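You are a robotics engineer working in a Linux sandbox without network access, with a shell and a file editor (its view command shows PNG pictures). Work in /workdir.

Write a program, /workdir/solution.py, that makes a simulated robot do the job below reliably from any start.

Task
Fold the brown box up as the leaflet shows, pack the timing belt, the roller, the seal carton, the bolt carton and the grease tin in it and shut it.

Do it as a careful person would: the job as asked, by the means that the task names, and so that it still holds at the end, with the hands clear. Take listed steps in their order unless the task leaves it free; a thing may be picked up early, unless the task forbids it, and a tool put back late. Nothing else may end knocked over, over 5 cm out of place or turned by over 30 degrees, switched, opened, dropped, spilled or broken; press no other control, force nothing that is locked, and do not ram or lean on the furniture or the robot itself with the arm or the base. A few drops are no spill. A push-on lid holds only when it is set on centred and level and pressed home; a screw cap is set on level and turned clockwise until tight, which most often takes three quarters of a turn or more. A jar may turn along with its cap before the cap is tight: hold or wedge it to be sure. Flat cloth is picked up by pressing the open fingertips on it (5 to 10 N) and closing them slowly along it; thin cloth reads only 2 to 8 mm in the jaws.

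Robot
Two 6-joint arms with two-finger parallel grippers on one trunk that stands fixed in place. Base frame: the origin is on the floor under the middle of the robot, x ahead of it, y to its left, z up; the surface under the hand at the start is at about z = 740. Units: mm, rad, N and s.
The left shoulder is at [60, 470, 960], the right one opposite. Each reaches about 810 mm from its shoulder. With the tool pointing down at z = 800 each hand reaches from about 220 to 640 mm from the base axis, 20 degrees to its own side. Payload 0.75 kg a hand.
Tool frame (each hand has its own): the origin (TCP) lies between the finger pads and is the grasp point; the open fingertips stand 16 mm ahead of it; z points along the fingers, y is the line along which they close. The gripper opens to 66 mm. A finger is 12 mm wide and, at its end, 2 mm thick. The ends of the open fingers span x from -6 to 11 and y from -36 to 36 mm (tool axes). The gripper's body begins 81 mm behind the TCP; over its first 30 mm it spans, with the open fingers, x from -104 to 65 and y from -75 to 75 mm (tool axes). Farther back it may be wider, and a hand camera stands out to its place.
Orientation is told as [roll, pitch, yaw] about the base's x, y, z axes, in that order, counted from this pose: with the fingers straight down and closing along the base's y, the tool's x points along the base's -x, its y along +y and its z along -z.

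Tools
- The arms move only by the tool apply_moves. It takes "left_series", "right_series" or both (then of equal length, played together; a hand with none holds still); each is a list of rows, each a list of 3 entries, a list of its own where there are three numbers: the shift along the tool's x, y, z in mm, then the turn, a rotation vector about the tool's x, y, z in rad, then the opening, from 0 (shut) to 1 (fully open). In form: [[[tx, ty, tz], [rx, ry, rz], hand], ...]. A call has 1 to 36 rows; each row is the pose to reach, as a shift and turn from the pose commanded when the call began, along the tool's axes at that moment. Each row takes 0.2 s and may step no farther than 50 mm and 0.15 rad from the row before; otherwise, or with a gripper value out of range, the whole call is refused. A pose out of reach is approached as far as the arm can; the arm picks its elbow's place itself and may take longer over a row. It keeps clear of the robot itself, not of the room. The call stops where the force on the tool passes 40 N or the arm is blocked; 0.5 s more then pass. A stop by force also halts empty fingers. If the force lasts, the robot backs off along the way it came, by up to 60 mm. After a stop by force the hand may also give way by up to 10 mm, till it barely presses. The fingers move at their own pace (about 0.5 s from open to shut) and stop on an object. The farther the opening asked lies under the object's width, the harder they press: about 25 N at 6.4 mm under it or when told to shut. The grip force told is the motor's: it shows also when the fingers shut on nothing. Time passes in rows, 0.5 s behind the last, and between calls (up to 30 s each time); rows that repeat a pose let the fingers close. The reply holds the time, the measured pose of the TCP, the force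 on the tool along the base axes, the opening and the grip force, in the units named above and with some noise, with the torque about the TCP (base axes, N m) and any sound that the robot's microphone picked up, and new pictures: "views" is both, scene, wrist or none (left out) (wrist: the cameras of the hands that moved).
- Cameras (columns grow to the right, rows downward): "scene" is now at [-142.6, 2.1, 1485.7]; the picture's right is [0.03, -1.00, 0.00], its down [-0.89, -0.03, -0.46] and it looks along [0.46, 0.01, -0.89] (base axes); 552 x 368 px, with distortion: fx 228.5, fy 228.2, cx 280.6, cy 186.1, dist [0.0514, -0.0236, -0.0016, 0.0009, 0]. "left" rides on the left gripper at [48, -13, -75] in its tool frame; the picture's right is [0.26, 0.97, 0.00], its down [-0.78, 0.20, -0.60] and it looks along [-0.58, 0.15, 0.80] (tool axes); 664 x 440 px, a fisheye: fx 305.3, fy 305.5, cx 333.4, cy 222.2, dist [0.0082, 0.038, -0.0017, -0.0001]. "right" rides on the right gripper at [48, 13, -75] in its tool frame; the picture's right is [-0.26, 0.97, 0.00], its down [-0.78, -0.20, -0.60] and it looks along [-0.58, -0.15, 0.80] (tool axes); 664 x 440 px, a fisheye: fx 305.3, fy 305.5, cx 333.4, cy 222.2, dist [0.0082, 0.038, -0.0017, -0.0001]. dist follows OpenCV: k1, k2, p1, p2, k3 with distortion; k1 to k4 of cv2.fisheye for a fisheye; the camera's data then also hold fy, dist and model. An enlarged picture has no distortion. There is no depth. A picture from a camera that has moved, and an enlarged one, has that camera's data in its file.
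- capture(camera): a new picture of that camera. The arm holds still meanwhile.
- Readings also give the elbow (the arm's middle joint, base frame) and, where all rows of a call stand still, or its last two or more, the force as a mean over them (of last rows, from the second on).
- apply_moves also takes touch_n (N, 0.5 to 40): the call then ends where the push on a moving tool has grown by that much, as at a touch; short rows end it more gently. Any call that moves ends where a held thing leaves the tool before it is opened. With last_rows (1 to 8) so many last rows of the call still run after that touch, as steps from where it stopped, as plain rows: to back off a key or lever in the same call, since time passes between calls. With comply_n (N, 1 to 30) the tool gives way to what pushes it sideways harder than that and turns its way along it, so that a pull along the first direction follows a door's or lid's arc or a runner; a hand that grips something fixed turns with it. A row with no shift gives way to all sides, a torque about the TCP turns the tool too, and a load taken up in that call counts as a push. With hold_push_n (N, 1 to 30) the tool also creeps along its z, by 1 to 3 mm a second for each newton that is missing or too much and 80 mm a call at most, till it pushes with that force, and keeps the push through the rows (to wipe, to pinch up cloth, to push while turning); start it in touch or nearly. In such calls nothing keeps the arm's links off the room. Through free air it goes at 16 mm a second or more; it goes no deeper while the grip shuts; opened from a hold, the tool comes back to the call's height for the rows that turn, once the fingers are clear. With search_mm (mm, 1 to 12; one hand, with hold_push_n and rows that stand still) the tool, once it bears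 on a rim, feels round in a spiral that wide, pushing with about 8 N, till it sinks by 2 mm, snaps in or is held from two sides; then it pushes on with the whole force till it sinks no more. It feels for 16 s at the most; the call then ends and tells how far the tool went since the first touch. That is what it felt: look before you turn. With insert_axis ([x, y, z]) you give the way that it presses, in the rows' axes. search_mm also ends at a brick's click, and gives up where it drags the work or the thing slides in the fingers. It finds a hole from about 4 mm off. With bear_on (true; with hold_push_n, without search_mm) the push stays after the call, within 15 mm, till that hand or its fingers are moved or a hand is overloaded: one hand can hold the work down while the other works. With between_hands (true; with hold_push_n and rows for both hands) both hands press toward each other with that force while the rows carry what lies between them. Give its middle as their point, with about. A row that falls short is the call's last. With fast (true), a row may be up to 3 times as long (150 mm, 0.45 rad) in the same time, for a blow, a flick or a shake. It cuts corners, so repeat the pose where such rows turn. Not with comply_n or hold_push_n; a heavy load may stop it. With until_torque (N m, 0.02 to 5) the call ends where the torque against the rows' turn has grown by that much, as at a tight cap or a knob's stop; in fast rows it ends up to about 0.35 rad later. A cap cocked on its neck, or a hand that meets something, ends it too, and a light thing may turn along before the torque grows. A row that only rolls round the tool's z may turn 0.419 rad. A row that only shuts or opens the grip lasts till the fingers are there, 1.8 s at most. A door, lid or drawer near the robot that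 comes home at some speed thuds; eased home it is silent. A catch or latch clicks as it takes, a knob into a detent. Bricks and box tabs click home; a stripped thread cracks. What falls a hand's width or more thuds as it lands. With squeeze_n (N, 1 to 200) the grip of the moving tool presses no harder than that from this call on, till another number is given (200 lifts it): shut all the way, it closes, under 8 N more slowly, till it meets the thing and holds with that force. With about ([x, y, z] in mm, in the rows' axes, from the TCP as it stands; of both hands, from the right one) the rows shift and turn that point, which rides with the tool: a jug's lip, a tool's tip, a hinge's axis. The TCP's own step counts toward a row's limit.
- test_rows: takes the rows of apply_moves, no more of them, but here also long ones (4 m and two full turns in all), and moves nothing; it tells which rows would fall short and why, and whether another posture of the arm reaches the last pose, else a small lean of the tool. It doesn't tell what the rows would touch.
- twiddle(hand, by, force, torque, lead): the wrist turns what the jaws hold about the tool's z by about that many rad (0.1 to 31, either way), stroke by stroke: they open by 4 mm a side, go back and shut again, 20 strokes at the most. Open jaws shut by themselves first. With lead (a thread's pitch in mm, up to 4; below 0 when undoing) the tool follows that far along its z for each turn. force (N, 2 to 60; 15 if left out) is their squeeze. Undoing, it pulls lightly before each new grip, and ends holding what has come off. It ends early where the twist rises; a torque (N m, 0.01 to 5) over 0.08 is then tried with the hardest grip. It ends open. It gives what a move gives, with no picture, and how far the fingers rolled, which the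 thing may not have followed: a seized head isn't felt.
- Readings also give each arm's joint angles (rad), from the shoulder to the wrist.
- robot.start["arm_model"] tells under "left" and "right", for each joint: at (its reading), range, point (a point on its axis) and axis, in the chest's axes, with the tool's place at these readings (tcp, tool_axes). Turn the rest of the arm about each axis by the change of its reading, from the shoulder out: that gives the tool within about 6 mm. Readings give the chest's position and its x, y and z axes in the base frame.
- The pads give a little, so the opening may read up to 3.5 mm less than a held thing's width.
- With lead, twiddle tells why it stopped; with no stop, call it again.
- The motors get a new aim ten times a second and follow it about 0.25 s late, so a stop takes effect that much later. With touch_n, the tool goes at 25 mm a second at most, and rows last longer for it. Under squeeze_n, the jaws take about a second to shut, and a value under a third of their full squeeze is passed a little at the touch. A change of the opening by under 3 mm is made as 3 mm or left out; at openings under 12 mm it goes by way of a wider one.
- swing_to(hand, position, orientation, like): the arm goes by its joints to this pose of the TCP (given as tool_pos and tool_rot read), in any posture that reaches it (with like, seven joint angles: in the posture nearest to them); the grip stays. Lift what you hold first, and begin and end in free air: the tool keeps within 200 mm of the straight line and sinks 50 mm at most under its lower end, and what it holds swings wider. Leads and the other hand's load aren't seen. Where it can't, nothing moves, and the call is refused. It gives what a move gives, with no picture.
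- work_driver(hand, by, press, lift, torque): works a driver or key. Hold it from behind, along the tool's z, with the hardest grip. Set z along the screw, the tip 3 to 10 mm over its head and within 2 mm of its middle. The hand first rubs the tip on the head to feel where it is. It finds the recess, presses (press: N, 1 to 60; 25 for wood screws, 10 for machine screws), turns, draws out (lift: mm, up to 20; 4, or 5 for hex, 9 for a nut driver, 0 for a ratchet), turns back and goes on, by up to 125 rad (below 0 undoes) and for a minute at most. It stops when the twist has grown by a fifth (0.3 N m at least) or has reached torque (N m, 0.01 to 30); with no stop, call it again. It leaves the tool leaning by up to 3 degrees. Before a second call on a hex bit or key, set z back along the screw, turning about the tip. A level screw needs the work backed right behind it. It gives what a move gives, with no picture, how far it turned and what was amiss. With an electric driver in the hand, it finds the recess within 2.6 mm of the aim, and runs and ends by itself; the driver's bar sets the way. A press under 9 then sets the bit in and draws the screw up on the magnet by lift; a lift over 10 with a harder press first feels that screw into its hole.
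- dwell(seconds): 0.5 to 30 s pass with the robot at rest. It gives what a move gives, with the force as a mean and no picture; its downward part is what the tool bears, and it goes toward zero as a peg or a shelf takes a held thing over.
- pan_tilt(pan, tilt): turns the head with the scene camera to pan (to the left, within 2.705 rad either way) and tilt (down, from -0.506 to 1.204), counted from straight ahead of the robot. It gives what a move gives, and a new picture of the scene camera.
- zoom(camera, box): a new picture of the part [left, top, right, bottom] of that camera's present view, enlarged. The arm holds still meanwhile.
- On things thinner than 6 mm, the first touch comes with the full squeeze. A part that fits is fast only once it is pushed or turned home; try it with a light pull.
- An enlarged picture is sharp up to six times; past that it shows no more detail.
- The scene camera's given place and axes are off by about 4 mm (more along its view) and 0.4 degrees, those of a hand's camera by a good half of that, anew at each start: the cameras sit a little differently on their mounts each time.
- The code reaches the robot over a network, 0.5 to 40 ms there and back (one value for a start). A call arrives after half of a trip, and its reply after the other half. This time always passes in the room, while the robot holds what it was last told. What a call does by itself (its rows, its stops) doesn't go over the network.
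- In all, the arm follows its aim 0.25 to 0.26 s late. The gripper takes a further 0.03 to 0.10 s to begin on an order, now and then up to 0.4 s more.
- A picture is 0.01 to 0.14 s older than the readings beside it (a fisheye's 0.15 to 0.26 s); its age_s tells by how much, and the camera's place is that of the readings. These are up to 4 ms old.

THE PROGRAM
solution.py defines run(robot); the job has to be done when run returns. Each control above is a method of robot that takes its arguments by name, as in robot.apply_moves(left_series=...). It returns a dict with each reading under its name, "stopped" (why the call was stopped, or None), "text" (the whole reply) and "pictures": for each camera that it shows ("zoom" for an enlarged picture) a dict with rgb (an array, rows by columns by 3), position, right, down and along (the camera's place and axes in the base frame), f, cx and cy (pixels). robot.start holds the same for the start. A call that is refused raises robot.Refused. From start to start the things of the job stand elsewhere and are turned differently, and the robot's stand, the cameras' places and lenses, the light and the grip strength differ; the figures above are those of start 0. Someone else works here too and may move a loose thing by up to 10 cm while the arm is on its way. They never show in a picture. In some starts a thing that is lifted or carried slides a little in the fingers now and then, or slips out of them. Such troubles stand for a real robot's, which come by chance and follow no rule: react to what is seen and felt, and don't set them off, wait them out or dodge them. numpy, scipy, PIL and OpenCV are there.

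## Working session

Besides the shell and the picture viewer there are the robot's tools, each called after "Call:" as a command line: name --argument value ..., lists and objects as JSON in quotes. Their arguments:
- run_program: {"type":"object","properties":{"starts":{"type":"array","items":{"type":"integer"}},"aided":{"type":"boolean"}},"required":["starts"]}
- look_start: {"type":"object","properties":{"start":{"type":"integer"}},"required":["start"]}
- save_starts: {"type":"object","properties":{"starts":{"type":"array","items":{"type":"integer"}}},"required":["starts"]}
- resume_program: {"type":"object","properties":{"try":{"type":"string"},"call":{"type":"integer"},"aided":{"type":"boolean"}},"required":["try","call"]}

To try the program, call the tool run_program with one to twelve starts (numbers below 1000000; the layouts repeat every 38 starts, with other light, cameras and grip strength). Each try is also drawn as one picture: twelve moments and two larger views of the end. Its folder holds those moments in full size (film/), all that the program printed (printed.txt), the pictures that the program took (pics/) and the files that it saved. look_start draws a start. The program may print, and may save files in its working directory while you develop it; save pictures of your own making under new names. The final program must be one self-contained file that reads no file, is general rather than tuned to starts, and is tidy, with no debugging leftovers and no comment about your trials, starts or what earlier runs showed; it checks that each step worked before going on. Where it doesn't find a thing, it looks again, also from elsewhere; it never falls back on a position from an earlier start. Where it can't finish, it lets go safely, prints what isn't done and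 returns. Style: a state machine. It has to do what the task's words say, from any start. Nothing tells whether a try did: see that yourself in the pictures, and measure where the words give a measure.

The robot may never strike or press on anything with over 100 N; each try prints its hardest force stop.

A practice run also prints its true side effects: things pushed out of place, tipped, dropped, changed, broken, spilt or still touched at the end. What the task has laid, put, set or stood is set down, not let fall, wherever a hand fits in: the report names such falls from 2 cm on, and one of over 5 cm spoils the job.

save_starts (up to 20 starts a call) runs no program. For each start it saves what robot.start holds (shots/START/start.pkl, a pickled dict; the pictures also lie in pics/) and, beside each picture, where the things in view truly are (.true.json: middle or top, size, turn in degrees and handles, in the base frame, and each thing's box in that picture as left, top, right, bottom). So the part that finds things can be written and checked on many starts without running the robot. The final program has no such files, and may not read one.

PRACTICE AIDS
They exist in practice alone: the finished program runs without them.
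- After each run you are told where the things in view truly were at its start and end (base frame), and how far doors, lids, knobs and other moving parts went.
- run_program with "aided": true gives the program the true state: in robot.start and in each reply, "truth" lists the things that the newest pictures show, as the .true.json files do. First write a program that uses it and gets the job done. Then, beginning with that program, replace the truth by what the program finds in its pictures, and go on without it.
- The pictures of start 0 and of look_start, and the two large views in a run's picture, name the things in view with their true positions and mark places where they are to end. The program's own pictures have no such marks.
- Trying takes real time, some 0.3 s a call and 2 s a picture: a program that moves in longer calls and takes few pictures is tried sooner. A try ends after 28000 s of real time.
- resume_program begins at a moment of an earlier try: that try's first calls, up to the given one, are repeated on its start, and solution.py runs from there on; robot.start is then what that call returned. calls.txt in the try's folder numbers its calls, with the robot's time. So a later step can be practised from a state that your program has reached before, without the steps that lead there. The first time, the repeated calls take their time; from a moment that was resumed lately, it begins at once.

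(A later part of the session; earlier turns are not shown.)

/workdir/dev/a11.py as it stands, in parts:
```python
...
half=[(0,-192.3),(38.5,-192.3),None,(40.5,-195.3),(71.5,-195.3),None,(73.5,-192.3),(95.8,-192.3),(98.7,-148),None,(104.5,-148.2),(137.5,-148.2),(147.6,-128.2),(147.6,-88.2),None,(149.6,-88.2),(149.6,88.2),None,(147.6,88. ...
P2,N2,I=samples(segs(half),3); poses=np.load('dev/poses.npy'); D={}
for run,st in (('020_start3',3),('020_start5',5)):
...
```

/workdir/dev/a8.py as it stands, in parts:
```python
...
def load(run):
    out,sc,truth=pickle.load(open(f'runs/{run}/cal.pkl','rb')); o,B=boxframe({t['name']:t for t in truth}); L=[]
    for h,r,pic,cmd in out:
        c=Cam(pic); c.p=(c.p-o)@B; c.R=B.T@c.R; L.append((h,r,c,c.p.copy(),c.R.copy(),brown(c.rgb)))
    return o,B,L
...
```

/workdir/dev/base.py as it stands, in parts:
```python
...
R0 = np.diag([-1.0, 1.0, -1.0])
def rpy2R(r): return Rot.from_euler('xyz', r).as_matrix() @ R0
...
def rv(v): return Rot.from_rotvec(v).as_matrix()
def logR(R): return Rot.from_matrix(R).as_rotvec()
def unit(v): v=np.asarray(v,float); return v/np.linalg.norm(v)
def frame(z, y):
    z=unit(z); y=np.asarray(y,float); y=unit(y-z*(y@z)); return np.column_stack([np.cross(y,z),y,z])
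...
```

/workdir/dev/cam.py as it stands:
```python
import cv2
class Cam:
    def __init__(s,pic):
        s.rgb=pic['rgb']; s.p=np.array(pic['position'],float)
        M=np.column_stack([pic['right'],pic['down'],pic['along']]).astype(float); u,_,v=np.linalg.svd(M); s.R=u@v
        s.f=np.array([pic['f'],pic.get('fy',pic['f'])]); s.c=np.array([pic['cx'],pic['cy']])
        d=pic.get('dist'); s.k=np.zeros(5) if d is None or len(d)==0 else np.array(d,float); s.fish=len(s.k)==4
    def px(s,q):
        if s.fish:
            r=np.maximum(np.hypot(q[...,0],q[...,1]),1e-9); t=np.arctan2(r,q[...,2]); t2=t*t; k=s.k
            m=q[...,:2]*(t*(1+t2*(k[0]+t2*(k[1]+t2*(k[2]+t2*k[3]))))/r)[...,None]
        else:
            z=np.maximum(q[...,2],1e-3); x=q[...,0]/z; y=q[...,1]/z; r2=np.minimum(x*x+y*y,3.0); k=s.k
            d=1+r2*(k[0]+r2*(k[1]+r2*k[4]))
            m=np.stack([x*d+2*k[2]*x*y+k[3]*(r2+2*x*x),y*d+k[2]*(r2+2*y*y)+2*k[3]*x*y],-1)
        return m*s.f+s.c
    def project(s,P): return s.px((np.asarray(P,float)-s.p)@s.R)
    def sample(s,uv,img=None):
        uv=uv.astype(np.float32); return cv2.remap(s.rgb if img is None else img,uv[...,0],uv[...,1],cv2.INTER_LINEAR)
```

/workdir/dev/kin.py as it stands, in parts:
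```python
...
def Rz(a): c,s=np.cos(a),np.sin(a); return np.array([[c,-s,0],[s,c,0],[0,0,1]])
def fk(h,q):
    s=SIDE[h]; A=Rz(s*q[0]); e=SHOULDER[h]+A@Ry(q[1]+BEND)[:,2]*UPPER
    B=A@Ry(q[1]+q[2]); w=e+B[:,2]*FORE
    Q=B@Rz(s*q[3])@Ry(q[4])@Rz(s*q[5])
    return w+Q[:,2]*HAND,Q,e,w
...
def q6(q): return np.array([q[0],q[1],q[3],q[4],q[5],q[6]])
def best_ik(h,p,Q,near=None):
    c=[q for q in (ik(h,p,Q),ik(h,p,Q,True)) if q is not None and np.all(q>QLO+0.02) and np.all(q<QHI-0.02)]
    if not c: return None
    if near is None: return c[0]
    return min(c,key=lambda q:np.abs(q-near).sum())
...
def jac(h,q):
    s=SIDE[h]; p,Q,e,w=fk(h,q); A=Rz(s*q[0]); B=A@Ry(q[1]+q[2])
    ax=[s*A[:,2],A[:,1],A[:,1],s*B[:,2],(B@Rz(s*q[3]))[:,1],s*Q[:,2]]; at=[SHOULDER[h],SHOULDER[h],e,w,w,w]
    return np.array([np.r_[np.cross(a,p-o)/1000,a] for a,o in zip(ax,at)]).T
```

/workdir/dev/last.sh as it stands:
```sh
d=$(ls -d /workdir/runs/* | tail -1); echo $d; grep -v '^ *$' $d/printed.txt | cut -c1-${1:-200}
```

```bash
cd /workdir; cat > dev/a13.py <<'EOF'
exec(open('dev/base.py').read()+open('dev/kin.py').read()+open('dev/cam.py').read())
ims=[]
for run,idx in (('020_start3',(8,24)),('020_start5',(4,22))):
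    out,sc,truth=pickle.load(open(f'runs/{run}/cal.pkl','rb'))
    for i in idx:
        h,r,pic,cmd=out[i]; c=Cam(pic); p,Q=np.array(r[h+'_tool_pos']),rpy2R(r[h+'_tool_rot'])
        print(h,Q.T@(c.p-p),np.round(Q.T@c.R,3).ravel().tolist(),c.f,c.c,r[h+'_grip_width'])
        row=[]
        for s in (-1,1):
            u=c.project(p+Q@[2.5,33*s,16]); x0,y0=int(u[0])-30,int(u[1])-20
            im=cv2.resize((255*(c.rgb[y0:y0+60,x0:x0+60]/255.)**.55).astype(np.uint8),None,fx=6,fy=6,interpolation=cv2.INTER_CUBIC)
            for x in (-4,9):
                for y in (33,35):
                    v=(c.project(p+Q@[x,y*s,16])-[x0,y0]+.5)*6; cv2.circle(im,(int(v[0]),int(v[1])),2,(0,255,255) if x>0 else (255,0,0),-1)
            row.append(im)
        ims.append(np.vstack(row))
cv2.imwrite('pics/m.png',np.hstack(ims)[...,::-1])
for s in range(4):
    r=pickle.load(open(f'shots/{s}/start.pkl','rb'))
    for h in ('left','right'):
        c=Cam(r['pictures'][h]); p,Q=np.array(r[h+'_tool_pos']),rpy2R(r[h+'_tool_rot']); print(s,h,Q.T@(c.p-p),c.f,c.c)
EOF
python3 dev/a13.py
```

```text
right [ 48.   13.1 -73.1] [-0.256, -0.775, -0.577, 0.967, -0.207, -0.151, -0.002, -0.597, 0.803] [305.3 305.5] [333.4 222.2] 66.0
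left [ 47.4 -12.4 -75.1] [0.255, -0.777, -0.575, 0.967, 0.204, 0.153, -0.002, -0.595, 0.804] [305.3 305.5] [333.4 222.2] 66.0
right [ 48.5  12.8 -74.9] [-0.255, -0.775, -0.578, 0.967, -0.204, -0.153, 0.001, -0.598, 0.801] [305.3 305.5] [333.4 222.2] 65.9
left [ 47.7 -13.  -74.6] [0.258, -0.776, -0.576, 0.966, 0.206, 0.155, -0.001, -0.596, 0.803] [305.3 305.5] [333.4 222.2] 65.9
0 left [ 47.9 -12.6 -75.2] [305.3 305.5] [333.4 222.2]
0 right [ 48.6  12.7 -73.9] [305.3 305.5] [333.4 222.2]
1 left [ 47.7 -12.6 -75.1] [305.3 305.5] [333.4 222.2]
1 right [ 48.1  12.6 -74.1] [305.3 305.5] [333.4 222.2]
2 left [ 47.7 -12.5 -75. ] [305.3 305.5] [333.4 222.2]
2 right [ 47.1  12.9 -74.2] [305.3 305.5] [333.4 222.2]
3 left [ 47.7 -12.3 -74.8] [305.3 305.5] [333.4 222.2]
3 right [ 49.2  13.6 -73.1] [305.3 305.5] [333.4 222.2]
```

View /workdir/pics/m.png

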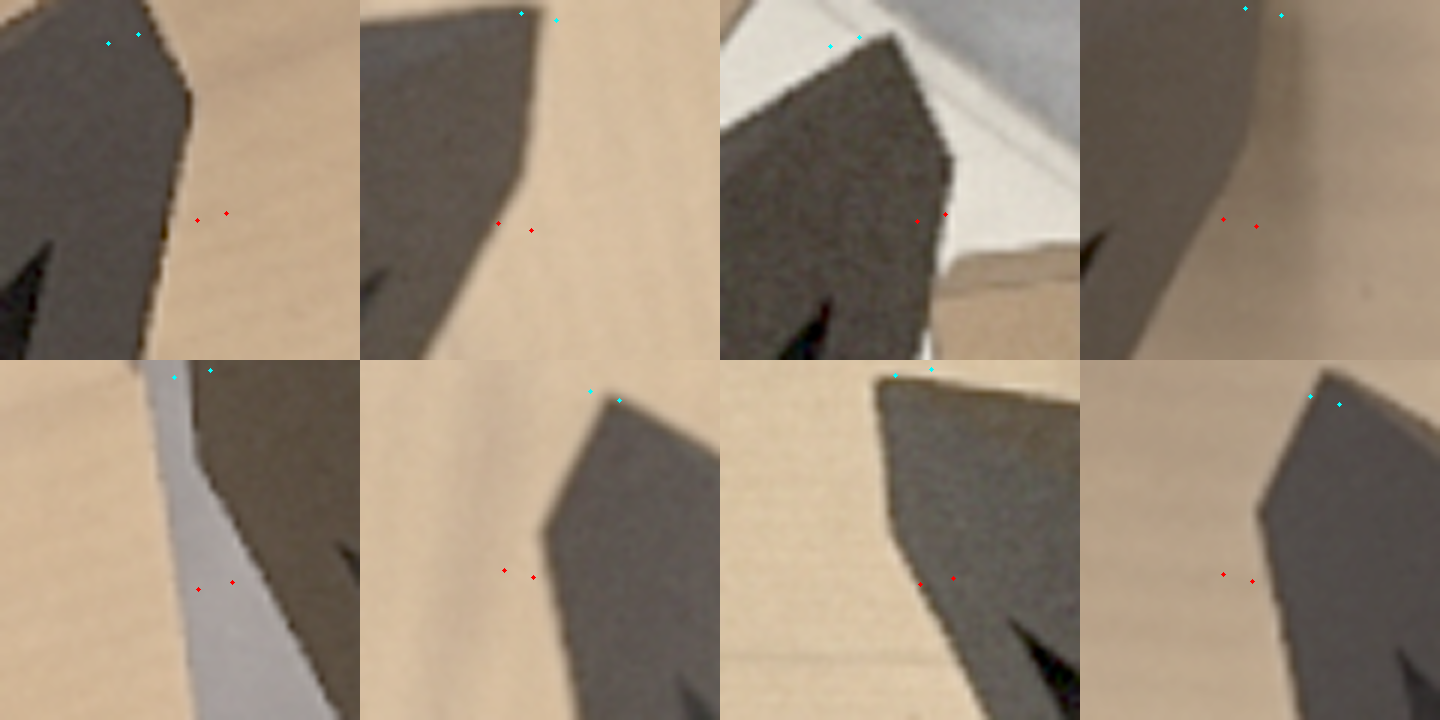

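```bash
cd /workdir; cat > dev/a14.py <<'EOF'
exec(open('dev/base.py').read()+open('dev/kin.py').read()+open('dev/cam.py').read())
from scipy.optimize import least_squares
np.set_printoptions(precision=2)
def rays(c,uv):
    m=(uv-c.c)/c.f; r=np.linalg.norm(m,axis=-1); t=r.copy(); k=c.k
    for _ in range(10): t=r/(1+k[0]*t**2+k[1]*t**4+k[2]*t**6+k[3]*t**8)
    return np.concatenate([m*(np.sin(t)/r)[...,None],np.cos(t)[...,None]],-1)@c.R.T
off={('020_start3','right'):([-4.95,0.41,-1.04],[0.02,-0.2,0]),('020_start3','left'):([-1.93,0.25,2.88],[-0.11,-0.16,0]),('020_start5','right'):([3.26,1.3,-6.81],[0.01,-0.17,0.02]),('020_start5','left'):([-3.87,1.94,2.71],[-0.07,0.21,0])}
ims=[]
for (run,h),(t,w) in off.items():
    out,sc,truth=pickle.load(open(f'runs/{run}/cal.pkl','rb')); L=[o for o in out if o[0]==h]
    hh,r,pic,cmd=L[0]; c=Cam(pic); p,Q=np.array(r[h+'_tool_pos']),rpy2R(r[h+'_tool_rot'])
    c.p=Q.T@(c.p-p)+t; c.R=rv(np.radians(w))@Q.T@c.R; c.rgb=np.percentile([o[2]['rgb'] for o in L],75,axis=0).astype(np.uint8)
    S=16; col=[]
    for s in (-1,1):
        Y,X=np.meshgrid(s*np.arange(28,45,1/S),np.arange(14,-10,-1/S))
        im=(255*(c.sample(c.project(np.stack([X,Y,16+0*X],-1)))/255.)**.55).astype(np.uint8)
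        for x in range(-10,14,2):
            for y in range(29,45,2): cv2.circle(im,(int((y-28)*S),int((14-x)*S)),2 if (x==0 and y==33) else 1,(0,255,255),-1)
        col.append(im)
    ims.append(np.vstack(col))
cv2.imwrite('pics/m.png',np.hstack(ims)[...,::-1])
EOF
python3 dev/a14.py
```

```text
(no output)
```

View /workdir/pics/m.png

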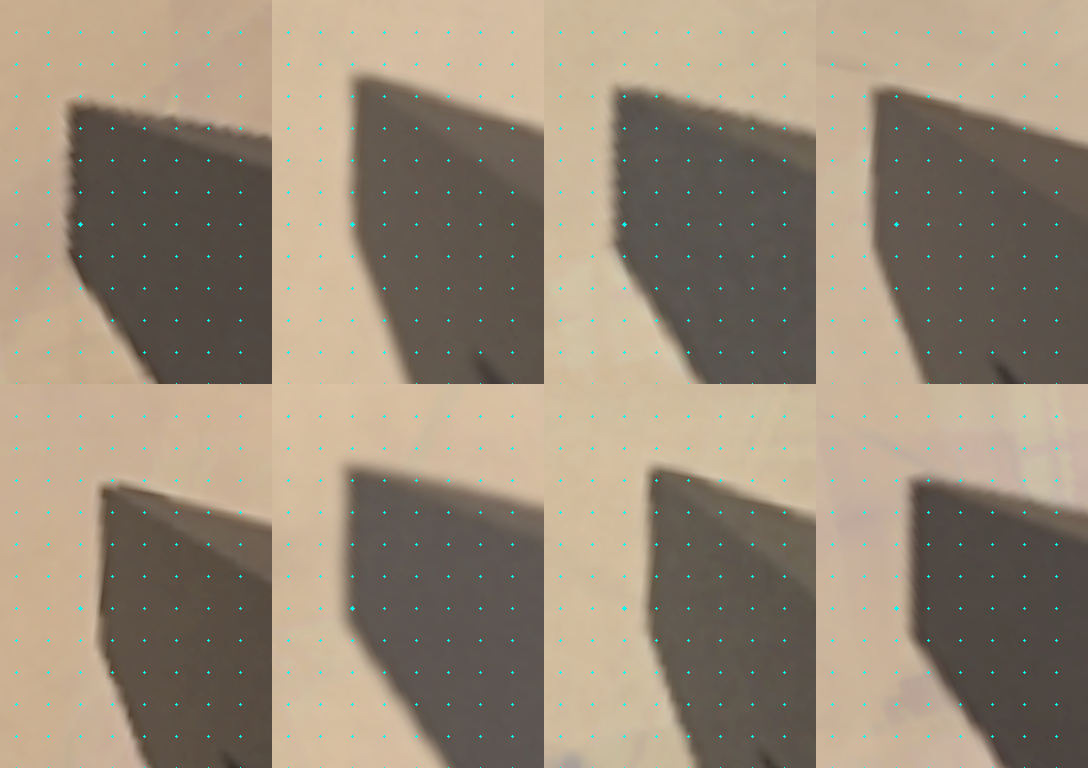

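```bash
cd /workdir; cat > dev/mo.py <<'EOF'
COMPL=np.array([15,3.3,3.8,11,4.5,80])*1e-3
LAGP=np.array([2,6,6,2,1,3])*1e-3; LAGM=np.array([-2,-19,-6,-2,-6,-2])*1e-3
HANDS=('left','right'); Z3=np.zeros(3); UP=np.array([0,0,1.]); TIPX=3.4
OFF3={'right':np.radians([-0.35,-0.27,0.36,1.39,-1.01,4.17]),'left':np.radians([0.14,-0.05,0.06,-0.75,0.16,0.4])}
class Rig:
    def __init__(s,robot,off=None):
        s.r=robot; s.last=robot.start; s.off=off or {h:np.zeros(6) for h in HANDS}
        s.cmd={h:s.read(h) for h in HANDS}; s.grip={h:s.width(h) for h in HANDS}
        s.lag={h:(LAGP+LAGM)/2 for h in HANDS}; s.push={h:Z3 for h in HANDS}; s.aim={h:s.q(h) for h in HANDS}
    def read(s,h): return np.array(s.last[h+'_tool_pos'],float),rpy2R(s.last[h+'_tool_rot'])
    def width(s,h): return min(66.,s.last[h+'_grip_width'])
    def q(s,h):
        q=q6(s.last[h+'_joint angles']); p,Q=s.read(h); p0,Q0=fk(h,q)[:2]; J=jac(h,q)
        return q+np.linalg.solve(J.T@J+1e-4*np.eye(6),J.T@np.r_[(p-p0)/1000,logR(Q@Q0.T)])+s.off[h]
    def pose(s,h): return fk(h,s.q(h))[:2]
    def tip(s,h,side=0):
        p,Q=s.pose(h); return p+Q@[TIPX,side*s.width(h)/2,16]
    def plan(s,h,way,side=0,step=25,turn=0.1):
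        """way: (tip point, Q, opening mm, push force[, rows]); the tip is that of finger `side`"""
        q=s.aim[h]; p,Q=fk(h,q)[:2]; w=s.grip[h]; lag=s.lag[h]; f=s.push[h]; out=[]
        at=lambda w:np.array([TIPX,side*w/2,16]); t=p+Q@at(w)
        for e in way:
            t1,Q1,w1,f1=e[:4]; f1=np.asarray(f1,float); d=logR(Q.T@Q1)
            n=e[4] if len(e)>4 else max(1,int(np.ceil(max(np.linalg.norm(t1-t)/step,np.linalg.norm(d)/turn,np.linalg.norm(f1-f)/6))))
            for k in range(1,n+1):
                u=k/n; Qk=Q@rv(d*u); wk=w+(w1-w)*u; fu=f+(f1-f)*u
                qn=best_ik(h,t+(t1-t)*u-Qk@at(wk),Qk,q); assert qn is not None,(h,t,t1)
                lag=np.clip(lag+(qn-q)*4,LAGM,LAGP); q=qn
                tau=jac(h,q).T@np.r_[fu,np.cross(Qk@at(wk)/1000,fu)]
                out.append((q,lag,fu,wk,q-s.off[h]+lag+COMPL*tau))
            t,Q,f,w=t1,Q1,f1,w1
        return out
    def jplan(s,h,t,Q,w,side=0):
        q0=s.aim[h]; p=t-Q@[TIPX,side*w/2,16]; q1=best_ik(h,p,Q,q0); assert q1 is not None,(h,t)
        n=max(2,int(np.ceil(max(np.abs(q1-q0).sum()/0.2,np.linalg.norm(p-fk(h,q0)[0])/35))))
        lag=np.clip(s.lag[h]+(q1-q0)*4,LAGM,LAGP)
        return [(q,lag,Z3,w,q-s.off[h]+lag) for q in np.linspace(q0,q1,n+1)[1:]]
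    def play(s,kw={},**plans):
        rows={}
        for h,pl in plans.items():
            p,Q=s.cmd[h]; rows[h]=[]
            for e in pl:
                p1,Q1=fk(h,e[4])[:2]; d=logR(Q.T@Q1); n=int(max(np.linalg.norm(p1-p)/48,np.linalg.norm(d)/.145))+1
                rows[h]+=[(p+(p1-p)*k/n,Q@rv(d*k/n),e) for k in range(1,n+1)]; p,Q=p1,Q1
        n=max(map(len,rows.values()))
        for v in rows.values(): v+=[v[-1]]*(n-len(v))
        for i in range(0,n,36):
            a={}
            for h,v in rows.items():
                p0,Q0=s.cmd[h]; v=v[i:i+36]
                a[h+'_series']=[[(Q0.T@(p-p0)).tolist(),logR(Q0.T@Q).tolist(),float(np.clip(e[3]/66,0,1))] for p,Q,e in v]
                s.cmd[h]=v[-1][:2]; s.aim[h],s.lag[h],s.push[h],s.grip[h]=v[-1][2][:4]
            s.last=s.r.apply_moves(**a,**kw)
            for l in s.last['text'].split('\n'):
                if not l.startswith(('stops so far','clock','left_','right_','chest','head pan','left joints','right joints')): print('   NOTE',l)
            if s.last['stopped'] or 'out of reach' in s.last['text']:
                for h in rows: s.cmd[h]=s.read(h); s.aim[h]=s.q(h); s.push[h]=Z3
                return False
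        return True
    def go(s,h,*way,kw={},**k): return s.play(kw,**{h:s.plan(h,way,**k)})
    def truth(s): return {t['name']:t for t in s.last.get('truth',[])}
def angs(b):
    t=b.truth(); s=' '.join(f"{''.join(w[0] for w in n.split()[2:]) if n!='brown box lid flap' else 'flap'}={v['now']:.0f}" for n,v in sorted(t.items()) if n.startswith('brown') and abs(v.get('now',0))>0.5)
    if 'brown box' in t: s+=f" box {[int(v) for v in t['brown box']['centre']]} {t['brown box']['yaw']:.0f}"+(f" tilt {t['brown box']['tilt']}" if t['brown box']['tilt'] else '')
    return s
class Lab:
    def __init__(s,robot,o=(470.75,-45.57),yaw=-4.75,off=OFF3):
        s.b=Rig(robot,off); s.o=np.r_[o,740.]; s.B=Rz(np.radians(yaw))
    def W(s,*p): return s.o+s.B@np.array(p,float)
    def sh(s,h,tag=''):
        b=s.b; print(tag,h[0],'+',(b.tip(h,1)-s.o)@s.B,'-',(b.tip(h,-1)-s.o)@s.B,'F',np.array(b.last[h+'_ft_force'])@s.B,'w',b.last[h+'_grip_width'],b.last[h+'_grasp_force'],angs(b))
    def Q(s,d,tilt,sg=1):
        """fingers lean so that they point along d (box frame) by tilt degrees; closing axis +y along sg*d"""
        d=s.B@unit(d); t=np.radians(tilt); return frame(d*np.sin(t)-UP*np.cos(t),sg*(d*np.cos(t)+UP*np.sin(t)))
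EOF
cat > dev/e13.py <<'EOF'
def run(robot):
    L=Lab(robot); b=L.b; W=L.W; h='right'; Y=-30; d=[1,0,0]
    Q=L.Q(d,2.6)
    b.play(left=b.jplan('left',np.array([330,300,1000]),R0,66),right=b.jplan(h,W(-87,Y,100),Q,66,1))
    b.go(h,(W(-87,Y,12),Q,66,Z3),side=1); L.sh(h,'above')
    P=np.array([0,0,-22.])
    b.go(h,(W(-87,Y,3),Q,66,[0,0,-3]),(W(-87,Y,3),Q,66,P),side=1,step=5); L.sh(h,'press'); print(np.array(b.last['right_ft_torque'])@L.B*100)
    for w in (62,59,56):
        b.go(h,(W(-87,Y,3),Q,w,P),side=1); L.sh(h,w)
    for t in (0,-3,-6,-10,-15,-20,-30):
        b.go(h,(W(-87,Y,3)+Q@[0,(w-b.width(h))/2,0],L.Q(d,t),w,P),side=1); L.sh(h,t)
        if b.last['right_grasp_force']<1: break
    print(' '*2000)
EOF
cat > dev/mk.sh <<'EOF'
cd /workdir; (sed '/^class Bot/,$d' dev/base.py; cat dev/kin.py dev/mo.py dev/$1.py) > solution.py
EOF
sh dev/mk.sh e13
```

```text
(no output)
```

Call:
run_program --starts '[3]' --aided true

```text
start 3: the program ran to its end; ended at 15 s after 12 calls; force stops 0; side effects: kit box is still touched; picture: runs/021_start3/film.png
truly, at the start (base frame, mm): brown box middle [471.0, -46.0, 741.0], turned -5.0 degrees; timing belt middle [647.0, -276.0, 753.0], turned -160.0 degrees; brown box inside top [471.0, -44.0, 743.0], turned -5.0 degrees; roller middle [495.0, -353.0, 753.0], turned -121.0 degrees; seal carton middle [696.0, 361.0, 751.0], turned 65.0 degrees; bolt carton middle [570.0, 406.0, 752.0], turned -100.0 degrees; grease tin middle [358.0, 323.0, 752.0], turned 149.0 degrees; brown box left front ear middle [336.0, -152.0, 741.0], turned to -0.0 degrees (shut 90.0, open 0.0); brown box left side middle [346.0, -35.0, 741.0], turned to 0.0 degrees (shut 90.0, open 0.0); brown box left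 back ear middle [355.0, 80.0, 741.0], turned to 0.0 degrees (shut 90.0, open 0.0); brown box left lid wing middle [375.0, 193.0, 741.0], turned to 0.0 degrees (shut 90.0, open 0.0); brown box front wall middle [461.0, -161.0, 741.0], turned to -0.0 degrees (shut 90.0, open 0.0); brown box wall top middle [459.0, -188.0, 741.0], turned to -0.0 degrees (shut 90.0, open 0.0); brown box inner wall middle [456.0, -215.0, 741.0], turned to 0.0 degrees (shut 90.0, open 0.0); brown box back wall middle [480.0, 70.0, 741.0], turned to -0.0 degrees (shut 90.0, open 0.0); brown box lid middle [490.0, 180.0, 741.0], turned to 0.0 degrees (shut 90.0, open 0.0)
truly, at the end (base frame, mm): brown box middle [469.0, -45.0, 741.0], turned -5.0 degrees; timing belt middle [647.0, -276.0, 753.0], turned -160.0 degrees; brown box inside top [470.0, -44.0, 743.0], turned -5.0 degrees; roller middle [495.0, -353.0, 753.0], turned -121.0 degrees; seal carton middle [696.0, 361.0, 751.0], turned 65.0 degrees; bolt carton middle [570.0, 406.0, 752.0], turned -100.0 degrees; grease tin middle [358.0, 323.0, 752.0], turned 149.0 degrees; brown box left side middle [344.0, -34.0, 743.0], turned to 3.5 degrees (shut 90.0, open 0.0); brown box left front ear middle [334.0, -151.0, 743.0], turned to 0.0 degrees (shut 90.0, open 0.0); brown box front wall middle [459.0, -161.0, 742.0], turned to 0.0 degrees (shut 90.0, open 0.0); brown box left back ear middle [355.0, 80.0, 743.0], turned to 0.0 degrees (shut 90.0, open 0.0); brown box wall top middle [457.0, -188.0, 742.0], turned to -0.0 degrees (shut 90.0, open 0.0); brown box inner wall middle [455.0, -215.0, 742.0], turned to -0.0 degrees (shut 90.0, open 0.0); brown box back wall middle [479.0, 70.0, 741.0], turned to 0.1 degrees (shut 90.0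, open 0.0); brown box right side middle [595.0, -56.0, 742.0], turned to 0.0 degrees (shut 90.0, open 0.0); brown box left lid wing middle [374.0, 193.0, 742.0], turned to 0.1 degrees (shut 90.0, open 0.0)
truly, parts that move: brown box left front ear turns from 90 (shut) to 0 (open) degrees: -0 at the start, -0 to -0 on the way, 0 at the end; brown box left side turns from 90 (shut) to 0 (open) degrees: 0 at the start, 0 to 20.5 on the way, 3.5 at the end; brown box left back ear turns from 90 (shut) to 0 (open) degrees: 0 at the start, 0 to 0 on the way, 0 at the end; brown box left lid wing turns from 90 (shut) to 0 (open) degrees: 0 at the start, 0 to 0.1 on the way, 0.1 at the end; brown box front wall turns from 90 (shut) to 0 (open) degrees: -0 at the start, -0 to -0 on the way, 0 at the end; brown box wall top turns from 90 (shut) to 0 (open) degrees: -0 at the start, -0 to -0 on the way, -0 at the end; brown box inner wall turns from 90 (shut) to 0 (open) degrees: 0 at the start, 0 to 0 on the way, -0 at the end; brown box back wall turns from 90 (shut) to 0 (open) degrees: -0 at the start, -0 to 0.1 on the way, 0.1 at the end
.3 -7.9 24.9] w 57.4 5.6 ls=7 box [469, -46, 741] -5
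-6 r + [-90.8 -30.2   4. ] - [-147.9  -30.3    9.9] F [-5.4 -6.7 24.2] w 57.4 5.5 ls=10 box [469, -45, 741] -5
-10 r + [-90.8 -29.9   4.4] - [-146.8  -29.9   14.2] F [-6.2 -6.8 25.1] w 56.9 4.9 ls=15 box [469, -45, 741] -5
-15 r + [-90.5 -29.8   4.4] - [-145.2  -29.8   19.1] F [-5.7 -7.1 23.5] w 56.6 4.4 ls=20 box [469, -45, 741] -5
-20 r + [-90.6 -29.6   4.6] - [-141.2  -29.7   23.3] F [-4.7 -5.6 24.8] w 53.9 0.1 ls=4 box [469, -45, 741] -5
```

```bash
cd /workdir; sh dev/last.sh 250
```

```text
/workdir/runs/021_start3
above r + [-86.3 -29.2  12.7] - [-152.2  -29.1    9.6] F [0.4 0.1 1. ] w 66.0 0.1  box [471, -46, 741] -5
press r + [-87.8 -30.7   4.2] - [-153.2  -31.     1.5] F [-2.  -3.6 25.7] w 65.5 0.1  box [471, -46, 741] -5
[16.6 77.6 17. ]
62 r + [-90.8 -30.5   3.8] - [-153.4  -30.8    1.4] F [-6.4 -9.1 26. ] w 62.6 3.2  box [469, -46, 741] -5
59 r + [-90.8 -30.4   3.8] - [-148.8  -30.7    1.6] F [-6.8 -7.7 25.5] w 58.0 0.1  box [469, -46, 741] -5
56 r + [-90.7 -30.3   3.8] - [-148.3  -30.5    1.6] F [-7.  -9.3 25.7] w 57.6 5.7  box [469, -46, 741] -5
0 r + [-90.9 -30.5   3.7] - [-148.4  -30.6    3.6] F [-5.4 -6.9 24.7] w 57.5 5.4 ls=3 box [469, -46, 741] -5
-3 r + [-90.6 -30.4   4.2] - [-147.9  -30.4    7.3] F [-6.3 -7.9 24.9] w 57.4 5.6 ls=7 box [469, -46, 741] -5
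-6 r + [-90.8 -30.2   4. ] - [-147.9  -30.3    9.9] F [-5.4 -6.7 24.2] w 57.4 5.5 ls=10 box [469, -45, 741] -5
-10 r + [-90.8 -29.9   4.4] - [-146.8  -29.9   14.2] F [-6.2 -6.8 25.1] w 56.9 4.9 ls=15 box [469, -45, 741] -5
-15 r + [-90.5 -29.8   4.4] - [-145.2  -29.8   19.1] F [-5.7 -7.1 23.5] w 56.6 4.4 ls=20 box [469, -45, 741] -5
-20 r + [-90.6 -29.6   4.6] - [-141.2  -29.7   23.3] F [-4.7 -5.6 24.8] w 53.9 0.1 ls=4 box [469, -45, 741] -5
```

```bash
cd /workdir; cat > dev/e14.py <<'EOF'
def run(robot):
    L=Lab(robot); b=L.b; W=L.W; h='right'; Y=-30; d=[1,0,0]
    a=11; I=W(-101.5+a,Y,4); P=np.array([0,0,-25.]); Lf=48.2
    Q=L.Q(d,1.8)
    b.play(left=b.jplan('left',np.array([330,300,1000]),R0,66),right=b.jplan(h,I+UP*100,Q,66,1))
    b.go(h,(I+UP*9,Q,66,Z3),side=1); L.sh(h,'above')
    b.go(h,(I,Q,66,[0,0,-3]),(I,Q,66,P),side=1,step=5); L.sh(h,'press'); print(np.array(b.last['right_ft_torque'])@L.B*100)
    def pin(phi,w,under=0):
        Q=L.Q(d,-phi); return (I-Q[:,1]*under/2,Q,w-under,P)
    b.go(h,pin(-1.8,a+Lf),pin(-1.8,a+Lf-3,3),side=1); L.sh(h,'shut')
    for th in (10,20,30,40,50,60):
        t=np.radians(th); x,z=a+Lf*np.cos(t),Lf*np.sin(t)-2
        b.go(h,pin(np.degrees(np.arctan2(z,x)),np.hypot(x,z)-3,3),side=1); L.sh(h,th)
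        if b.last['right_grasp_force']<1: break
    phi=np.degrees(np.arctan2(z,x))
    b.go(h,pin(phi,66),side=1); L.sh(h,'open')
    b.go(h,pin(8,66),side=1); L.sh(h,'unroll')
    pickle.dump(b.__dict__|{'r':0,'last':0},open('st.pkl','wb'))
    print(' '*2000)
EOF
sh dev/mk.sh e14
```

```text
(no output)
```

Call:
run_program --starts '[3]' --aided true

```text
start 3: the program ran to its end; ended at 16 s after 11 calls; force stops 0; side effects: kit box is still touched; picture: runs/022_start3/film.png
truly, at the start (base frame, mm): brown box middle [471.0, -46.0, 741.0], turned -5.0 degrees; timing belt middle [647.0, -276.0, 753.0], turned -160.0 degrees; brown box inside top [471.0, -44.0, 743.0], turned -5.0 degrees; roller middle [495.0, -353.0, 753.0], turned -121.0 degrees; seal carton middle [696.0, 361.0, 751.0], turned 65.0 degrees; bolt carton middle [570.0, 406.0, 752.0], turned -100.0 degrees; grease tin middle [358.0, 323.0, 752.0], turned 149.0 degrees; brown box left front ear middle [336.0, -152.0, 741.0], turned to -0.0 degrees (shut 90.0, open 0.0); brown box left side middle [346.0, -35.0, 741.0], turned to 0.0 degrees (shut 90.0, open 0.0); brown box left back ear middle [355.0, 80.0, 741.0], turned to 0.0 degrees (shut 90.0, open 0.0); brown box left lid wing middle [375.0, 193.0, 741.0], turned to 0.0 degrees (shut 90.0, open 0.0); brown box front wall middle [461.0, -161.0, 741.0], turned to -0.0 degrees (shut 90.0, open 0.0); brown box wall top middle [459.0, -188.0, 741.0], turned to -0.0 degrees (shut 90.0, open 0.0); brown box inner wall middle [456.0, -215.0, 741.0], turned to 0.0 degrees (shut 90.0, open 0.0); brown box back wall middle [480.0, 70.0, 741.0], turned to -0.0 degrees (shut 90.0, open 0.0); brown box lid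 middle [490.0, 180.0, 741.0], turned to 0.0 degrees (shut 90.0, open 0.0)
truly, at the end (base frame, mm): brown box middle [472.0, -45.0, 741.0], turned -5.0 degrees; timing belt middle [647.0, -276.0, 753.0], turned -160.0 degrees; brown box inside top [473.0, -43.0, 743.0], turned -5.0 degrees; roller middle [495.0, -353.0, 753.0], turned -121.0 degrees; seal carton middle [696.0, 361.0, 751.0], turned 65.0 degrees; bolt carton middle [570.0, 406.0, 752.0], turned -100.0 degrees; grease tin middle [358.0, 323.0, 752.0], turned 149.0 degrees; brown box left side middle [348.0, -35.0, 749.0], turned to 19.2 degrees (shut 90.0, open 0.0); brown box left front ear middle [339.0, -152.0, 749.0], turned to 0.1 degrees (shut 90.0, open 0.0); brown box left back ear middle [358.0, 80.0, 749.0], turned to 0.0 degrees (shut 90.0, open 0.0); brown box front wall middle [463.0, -160.0, 742.0], turned to 0.3 degrees (shut 90.0, open 0.0); brown box wall top middle [461.0, -187.0, 742.0], turned to -0.0 degrees (shut 90.0, open 0.0); brown box inner wall middle [459.0, -214.0, 742.0], turned to -0.0 degrees (shut 90.0, open 0.0); brown box back wall middle [482.0, 71.0, 741.0], turned to 0.0 degrees (shut 90.0, open 0.0); brown box right side middle [598.0, -55.0, 742.0], turned to 0.0 degrees (shut 90.0, open 0.0); brown box left lid wing middle [375.0, 193.0, 741.0], turned to 0.0 degrees (shut 90.0, open 0.0)
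truly, parts that move: brown box left front ear turns from 90 (shut) to 0 (open) degrees: -0 at the start, -0 to 0.1 on the way, 0.1 at the end; brown box left side turns from 90 (shut) to 0 (open) degrees: 0 at the start, 0 to 39.3 on the way, 19.2 at the end; brown box left back ear turns from 90 (shut) to 0 (open) degrees: 0 at the start, 0 to 0 on the way, 0 at the end; brown box left lid wing turns from 90 (shut) to 0 (open) degrees: 0 at the start, 0 to 0 on the way, 0 at the end; brown box front wall turns from 90 (shut) to 0 (open) degrees: -0 at the start, -0 to 0.3 on the way, 0.3 at the end; brown box wall top turns from 90 (shut) to 0 (open) degrees: -0 at the start, -0 to -0 on the way, -0 at the end; brown box inner wall turns from 90 (shut) to 0 (open) degrees: 0 at the start, 0 to 0 on the way, -0 at the end; brown box back wall turns from 90 (shut) to 0 (open) degrees: -0 at the start, -0 to 0.1 on the way, 0 at the end
6 25.9] w 53.2 4.2 ls=39 box [470, -46, 741] -5
   NOTE stopped in row 2 (right hand): the held thing left the tool; the commanded pose is now the measured one
50 r + [-93.5 -29.6   5.8] - [-129.5  -29.5   36.8] F [ 0.6 -0.5  6.9] w 47.5 0.0 ls=19 box [471, -46, 741] -5
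open r + [-92.  -29.3   5.9] - [-141.3  -29.4   46. ] F [ 3.2  4.7 16.8] w 63.5 0.1 ls=19 box [472, -45, 741] -5
unroll r + [-92.9 -30.4   4.3] - [-157.9  -30.8   13.3] F [ 1.9  4.9 14.8] w 65.6 0.1 ls=19 box [472, -45, 741] -5
```

```bash
cd /workdir; sh dev/last.sh 250
```

```text
/workdir/runs/022_start3
above r + [-89.3 -28.9  14.5] - [-155.3  -28.6   12.3] F [0.7 0.7 0.9] w 66.0 0.1  box [471, -46, 741] -5
press r + [-90.3 -31.2   3.8] - [-156.3  -30.7    1.5] F [-2.  -1.2 27.2] w 66.0 0.1  box [471, -45, 741] -5
[  7.8 -93.7 -10. ]
shut r + [-91.4 -31.5   3.8] - [-147.6  -31.3    2. ] F [-4.4 -6.5 25.6] w 56.2 6.1  box [470, -46, 741] -5
10 r + [-91.6 -31.1   4.1] - [-147.1  -30.9   10. ] F [-3.7 -4.7 25.6] w 55.8 5.7 ls=10 box [470, -46, 741] -5
20 r + [-91.7 -30.9   4.4] - [-145.1  -30.7   18. ] F [-4.8 -6.4 25.4] w 55.1 5.5 ls=20 box [470, -46, 741] -5
30 r + [-91.4 -30.3   4.9] - [-141.4  -30.1   26. ] F [-3.6 -5.6 25.7] w 54.2 6.4 ls=30 box [470, -46, 741] -5
40 r + [-91.1 -30.2   5.4] - [-136.6  -30.    32.9] F [-5.  -5.6 25.9] w 53.2 4.2 ls=39 box [470, -46, 741] -5
   NOTE stopped in row 2 (right hand): the held thing left the tool; the commanded pose is now the measured one
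50 r + [-93.5 -29.6   5.8] - [-129.5  -29.5   36.8] F [ 0.6 -0.5  6.9] w 47.5 0.0 ls=19 box [471, -46, 741] -5
open r + [-92.  -29.3   5.9] - [-141.3  -29.4   46. ] F [ 3.2  4.7 16.8] w 63.5 0.1 ls=19 box [472, -45, 741] -5
unroll r + [-92.9 -30.4   4.3] - [-157.9  -30.8   13.3] F [ 1.9  4.9 14.8] w 65.6 0.1 ls=19 box [472, -45, 741] -5
```

```bash
cd /workdir; cat > dev/e15.py <<'EOF'
def run(robot):
    L=Lab(robot); b=L.b; W=L.W; h='right'; Y=-30; d=[1,0,0]
    a=10; I=W(-101.5+a,Y,4); P=np.array([0,0,-25.]); Lf=48.2
    Q=L.Q(d,1.8)
    b.play(left=b.jplan('left',np.array([330,300,1000]),R0,66),right=b.jplan(h,I+UP*100,Q,66,1))
    b.go(h,(I+UP*9,Q,66,Z3),side=1)
    b.go(h,(I,Q,66,[0,0,-3]),(I,Q,66,P),side=1,step=5); L.sh(h,'press')
    def pin(phi,w,under=0):
        Q=L.Q(d,-phi); return (I-Q[:,1]*under/2,Q,w-under,P)
    def D(th):
        t=np.radians(th); return np.array([a+Lf*np.cos(t)+1.5*np.sin(t),Lf*np.sin(t)-1.5*np.cos(t)-1.5])
    def touch(th,phi):
        x,z=D(th); f=np.radians(phi); c=z*np.cos(f)-x*np.sin(f); return c,x*np.cos(f)+z*np.sin(f)-c*0.087
    def roll(th,c):
        x,z=D(th); return np.degrees(np.arctan2(z,x)-np.arcsin(min(1,c/np.hypot(x,z))))
    b.go(h,pin(-1.8,a+Lf),pin(-1.8,a+Lf-3,5),side=1,kw=dict(squeeze_n=10)); L.sh(h,'shut')
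    for ths in ((10,20,30),(40,50),(60,)):
        b.go(h,*[pin(roll(t,-1),touch(t,roll(t,-1))[1]-3,5) for t in ths],side=1); L.sh(h,ths)
    b.go(h,pin(roll(60,-1),66),side=1,kw=dict(squeeze_n=200)); L.sh(h,'open')
    for top in (90,110,125,140):
        th=b.truth()['brown box left side']['now']; f0=max(-1.8,min(th-60,25))
        b.go(h,pin(f0,min(66,touch(th,f0)[1]+12)),side=1); L.sh(h,'unroll')
        c=touch(th,f0)[0]; T=np.linspace(th,top,6); way=[]
        for t in T:
            f=max(f0,min(roll(t,c),top-85+5)); f=max(f,t-85+5); way.append(pin(f,max(touch(t,f)[1]-2,a*np.cos(np.radians(f)))))
        b.go(h,*way[:4],side=1,step=8); L.sh(h,T[3])
        b.go(h,*way[4:],side=1,step=8); L.sh(h,top)
        b.go(h,pin(f,way[-1][2]+35),side=1); L.sh(h,'open')
    robot.capture(camera='right')
    print(' '*2000)
EOF
sh dev/mk.sh e15
```

```text
(no output)
```

Call:
run_program --starts '[3]' --aided true

```text
start 3: the program crashed; ended at 11 s after 6 calls; force stops 0; side effects: kit box is still touched; kit box left side is still touched; picture: runs/023_start3/film.png
truly, at the start (base frame, mm): brown box middle [471.0, -46.0, 741.0], turned -5.0 degrees; timing belt middle [647.0, -276.0, 753.0], turned -160.0 degrees; brown box inside top [471.0, -44.0, 743.0], turned -5.0 degrees; roller middle [495.0, -353.0, 753.0], turned -121.0 degrees; seal carton middle [696.0, 361.0, 751.0], turned 65.0 degrees; bolt carton middle [570.0, 406.0, 752.0], turned -100.0 degrees; grease tin middle [358.0, 323.0, 752.0], turned 149.0 degrees; brown box left front ear middle [336.0, -152.0, 741.0], turned to -0.0 degrees (shut 90.0, open 0.0); brown box left side middle [346.0, -35.0, 741.0], turned to 0.0 degrees (shut 90.0, open 0.0); brown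 box left back ear middle [355.0, 80.0, 741.0], turned to 0.0 degrees (shut 90.0, open 0.0); brown box left lid wing middle [375.0, 193.0, 741.0], turned to 0.0 degrees (shut 90.0, open 0.0); brown box front wall middle [461.0, -161.0, 741.0], turned to -0.0 degrees (shut 90.0, open 0.0); brown box wall top middle [459.0, -188.0, 741.0], turned to -0.0 degrees (shut 90.0, open 0.0); brown box inner wall middle [456.0, -215.0, 741.0], turned to 0.0 degrees (shut 90.0, open 0.0); brown box back wall middle [480.0, 70.0, 741.0], turned to -0.0 degrees (shut 90.0, open 0.0); brown box lid middle [490.0, 180.0, 741.0], turned to 0.0 degrees (shut 90.0, open 0.0)
truly, at the end (base frame, mm): brown box middle [470.0, -46.0, 741.0], turned -5.0 degrees; timing belt middle [647.0, -276.0, 753.0], turned -160.0 degrees; brown box inside top [471.0, -44.0, 743.0], turned -5.0 degrees; roller middle [495.0, -353.0, 753.0], turned -121.0 degrees; seal carton middle [696.0, 361.0, 751.0], turned 65.0 degrees; bolt carton middle [570.0, 406.0, 752.0], turned -100.0 degrees; grease tin middle [358.0, 323.0, 752.0], turned 149.0 degrees; brown box left side middle [353.0, -36.0, 759.0], turned to 47.3 degrees (shut 90.0, open 0.0); brown box left front ear middle [343.0, -153.0, 759.0], turned to 0.0 degrees (shut 90.0, open 0.0); brown box front wall middle [461.0, -161.0, 742.0], turned to 0.0 degrees (shut 90.0, open 0.0); brown box left back ear middle [363.0, 79.0, 759.0], turned to 0.0 degrees (shut 90.0, open 0.0); brown box wall top middle [458.0, -188.0, 742.0], turned to -0.0 degrees (shut 90.0, open 0.0); brown box inner wall middle [456.0, -215.0, 742.0], turned to -0.0 degrees (shut 90.0, open 0.0); brown box back wall middle [480.0, 70.0, 741.0], turned to 0.1 degrees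 (shut 90.0, open 0.0); brown box right side middle [596.0, -56.0, 742.0], turned to 0.0 degrees (shut 90.0, open 0.0); brown box right front ear middle [586.0, -173.0, 742.0], turned to -0.0 degrees (shut 90.0, open 0.0)
truly, parts that move: brown box left front ear turns from 90 (shut) to 0 (open) degrees: -0 at the start, -0 to -0 on the way, 0 at the end; brown box left side turns from 90 (shut) to 0 (open) degrees: 0 at the start, 0 to 47.4 on the way, 47.3 at the end; brown box left back ear turns from 90 (shut) to 0 (open) degrees: 0 at the start, 0 to 0 on the way, 0 at the end; brown box left lid wing turns from 90 (shut) to 0 (open) degrees: 0 at the start, 0 to 0 on the way, 0 at the end; brown box front wall turns from 90 (shut) to 0 (open) degrees: -0 at the start, -0 to -0 on the way, 0 at the end; brown box wall top turns from 90 (shut) to 0 (open) degrees: -0 at the start, -0 to -0 on the way, -0 at the end; brown box inner wall turns from 90 (shut) to 0 (open) degrees: 0 at the start, 0 to 0 on the way, -0 at the end; brown box back wall turns from 90 (shut) to 0 (open) degrees: -0 at the start, -0 to 0.1 on the way, 0.1 at the end
press r + [-92.2 -29.9   3.9] - [-158.2  -30.     1.6] F [-0.2  0.4 26.1] w 66.0 0.1  box [471, -46, 741] -5
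shut r + [-92.7 -30.    3.9] - [-147.2  -30.1    2. ] F [-1.8 -3.2 23.9] w 54.5 9.2  box [470, -46, 741] -5
(10, 20, 30) r + [-92.5 -29.    5. ] - [-140.9  -29.2   25.8] F [-3.3 -3.3 25.3] w 52.7 7.3 ls=29 box [470, -46, 741] -5
(40, 50) r + [-94.  -28.3   6.5] - [-131.4  -28.4   38.2] F [-3.6 -3.8 26. ] w 49.0 5.7 ls=47 box [470, -46, 741] -5
Traceback (most recent call last):
  File "solution.py", line 141, in run
    b.go(h,*[pin(roll(t,-1),touch(t,roll(t,-1))[1]-3,5) for t in ths],side=1); L.sh(h,ths)
    ~~~~^^^^^^^^^^^^^^^^^^^^^^^^^^^^^^^^^^^^^^^^^^^^^^^^^^^^^^^^^^^^^^^^^^^^^
  File "solution.py", line 109, in go
    def go(s,h,*way,kw={},**k): return s.play(kw,**{h:s.plan(h,way,**k)})
                                                      ~~~~~~^^^^^^^^^^^
  File "solution.py", line 76, in plan
    qn=best_ik(h,t+(t1-t)*u-Qk@at(wk),Qk,q); assert qn is not None,(h,t,t1)
                                                    ^^^^^^^^^^^^^^
AssertionError: ('right', array([375.2, -67.7, 745.6]), array([375.5, -67.8, 745.9]))
```

```bash
cd /workdir; sh dev/last.sh 250
```

```text
/workdir/runs/023_start3
press r + [-92.2 -29.9   3.9] - [-158.2  -30.     1.6] F [-0.2  0.4 26.1] w 66.0 0.1  box [471, -46, 741] -5
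shut r + [-92.7 -30.    3.9] - [-147.2  -30.1    2. ] F [-1.8 -3.2 23.9] w 54.5 9.2  box [470, -46, 741] -5
(10, 20, 30) r + [-92.5 -29.    5. ] - [-140.9  -29.2   25.8] F [-3.3 -3.3 25.3] w 52.7 7.3 ls=29 box [470, -46, 741] -5
(40, 50) r + [-94.  -28.3   6.5] - [-131.4  -28.4   38.2] F [-3.6 -3.8 26. ] w 49.0 5.7 ls=47 box [470, -46, 741] -5
Traceback (most recent call last):
  File "solution.py", line 141, in run
    b.go(h,*[pin(roll(t,-1),touch(t,roll(t,-1))[1]-3,5) for t in ths],side=1); L.sh(h,ths)
    ~~~~^^^^^^^^^^^^^^^^^^^^^^^^^^^^^^^^^^^^^^^^^^^^^^^^^^^^^^^^^^^^^^^^^^^^^
  File "solution.py", line 109, in go
    def go(s,h,*way,kw={},**k): return s.play(kw,**{h:s.plan(h,way,**k)})
                                                      ~~~~~~^^^^^^^^^^^
  File "solution.py", line 76, in plan
    qn=best_ik(h,t+(t1-t)*u-Qk@at(wk),Qk,q); assert qn is not None,(h,t,t1)
                                                    ^^^^^^^^^^^^^^
AssertionError: ('right', array([375.2, -67.7, 745.6]), array([375.5, -67.8, 745.9]))
```

```bash
cd /workdir; cat > dev/a15.py <<'EOF'
exec(open('dev/base.py').read()+open('dev/kin.py').read()+open('dev/cam.py').read())
poses=np.load('dev/poses.npy'); S=.3
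Y,X=np.meshgrid(np.arange(650,-650,-1/S),np.arange(850,50,-1/S)); ims=[]
order=np.argsort(poses[:,0])
for s in order[:24]:
    r=pickle.load(open(f'shots/{s}/start.pkl','rb')); c=Cam(r['pictures']['scene'])
    im=c.sample(c.project(np.stack([X,Y,740+0*X],-1))); im=(255*(im/255.)**.7).astype(np.uint8)
    for x in (200,400,600): cv2.line(im,(0,int((850-x)*S)),(20,int((850-x)*S)),(0,255,255),1)
    for dx in (-190,230): cv2.line(im,(60,int((850-poses[s,0]-dx)*S)),(100,int((850-poses[s,0]-dx)*S)),(255,0,255),1)
    cv2.putText(im,f'{s}: {poses[s,0]:.0f} {poses[s,1]:.0f} {np.degrees(poses[s,2]):.0f}',(2,12),0,.45,(0,255,0),1); ims.append(im)
cv2.imwrite('pics/m.png',np.vstack([np.hstack(ims[i:i+4]) for i in range(0,24,4)])[...,::-1])
EOF
python3 dev/a15.py
```

```text
(no output)
```

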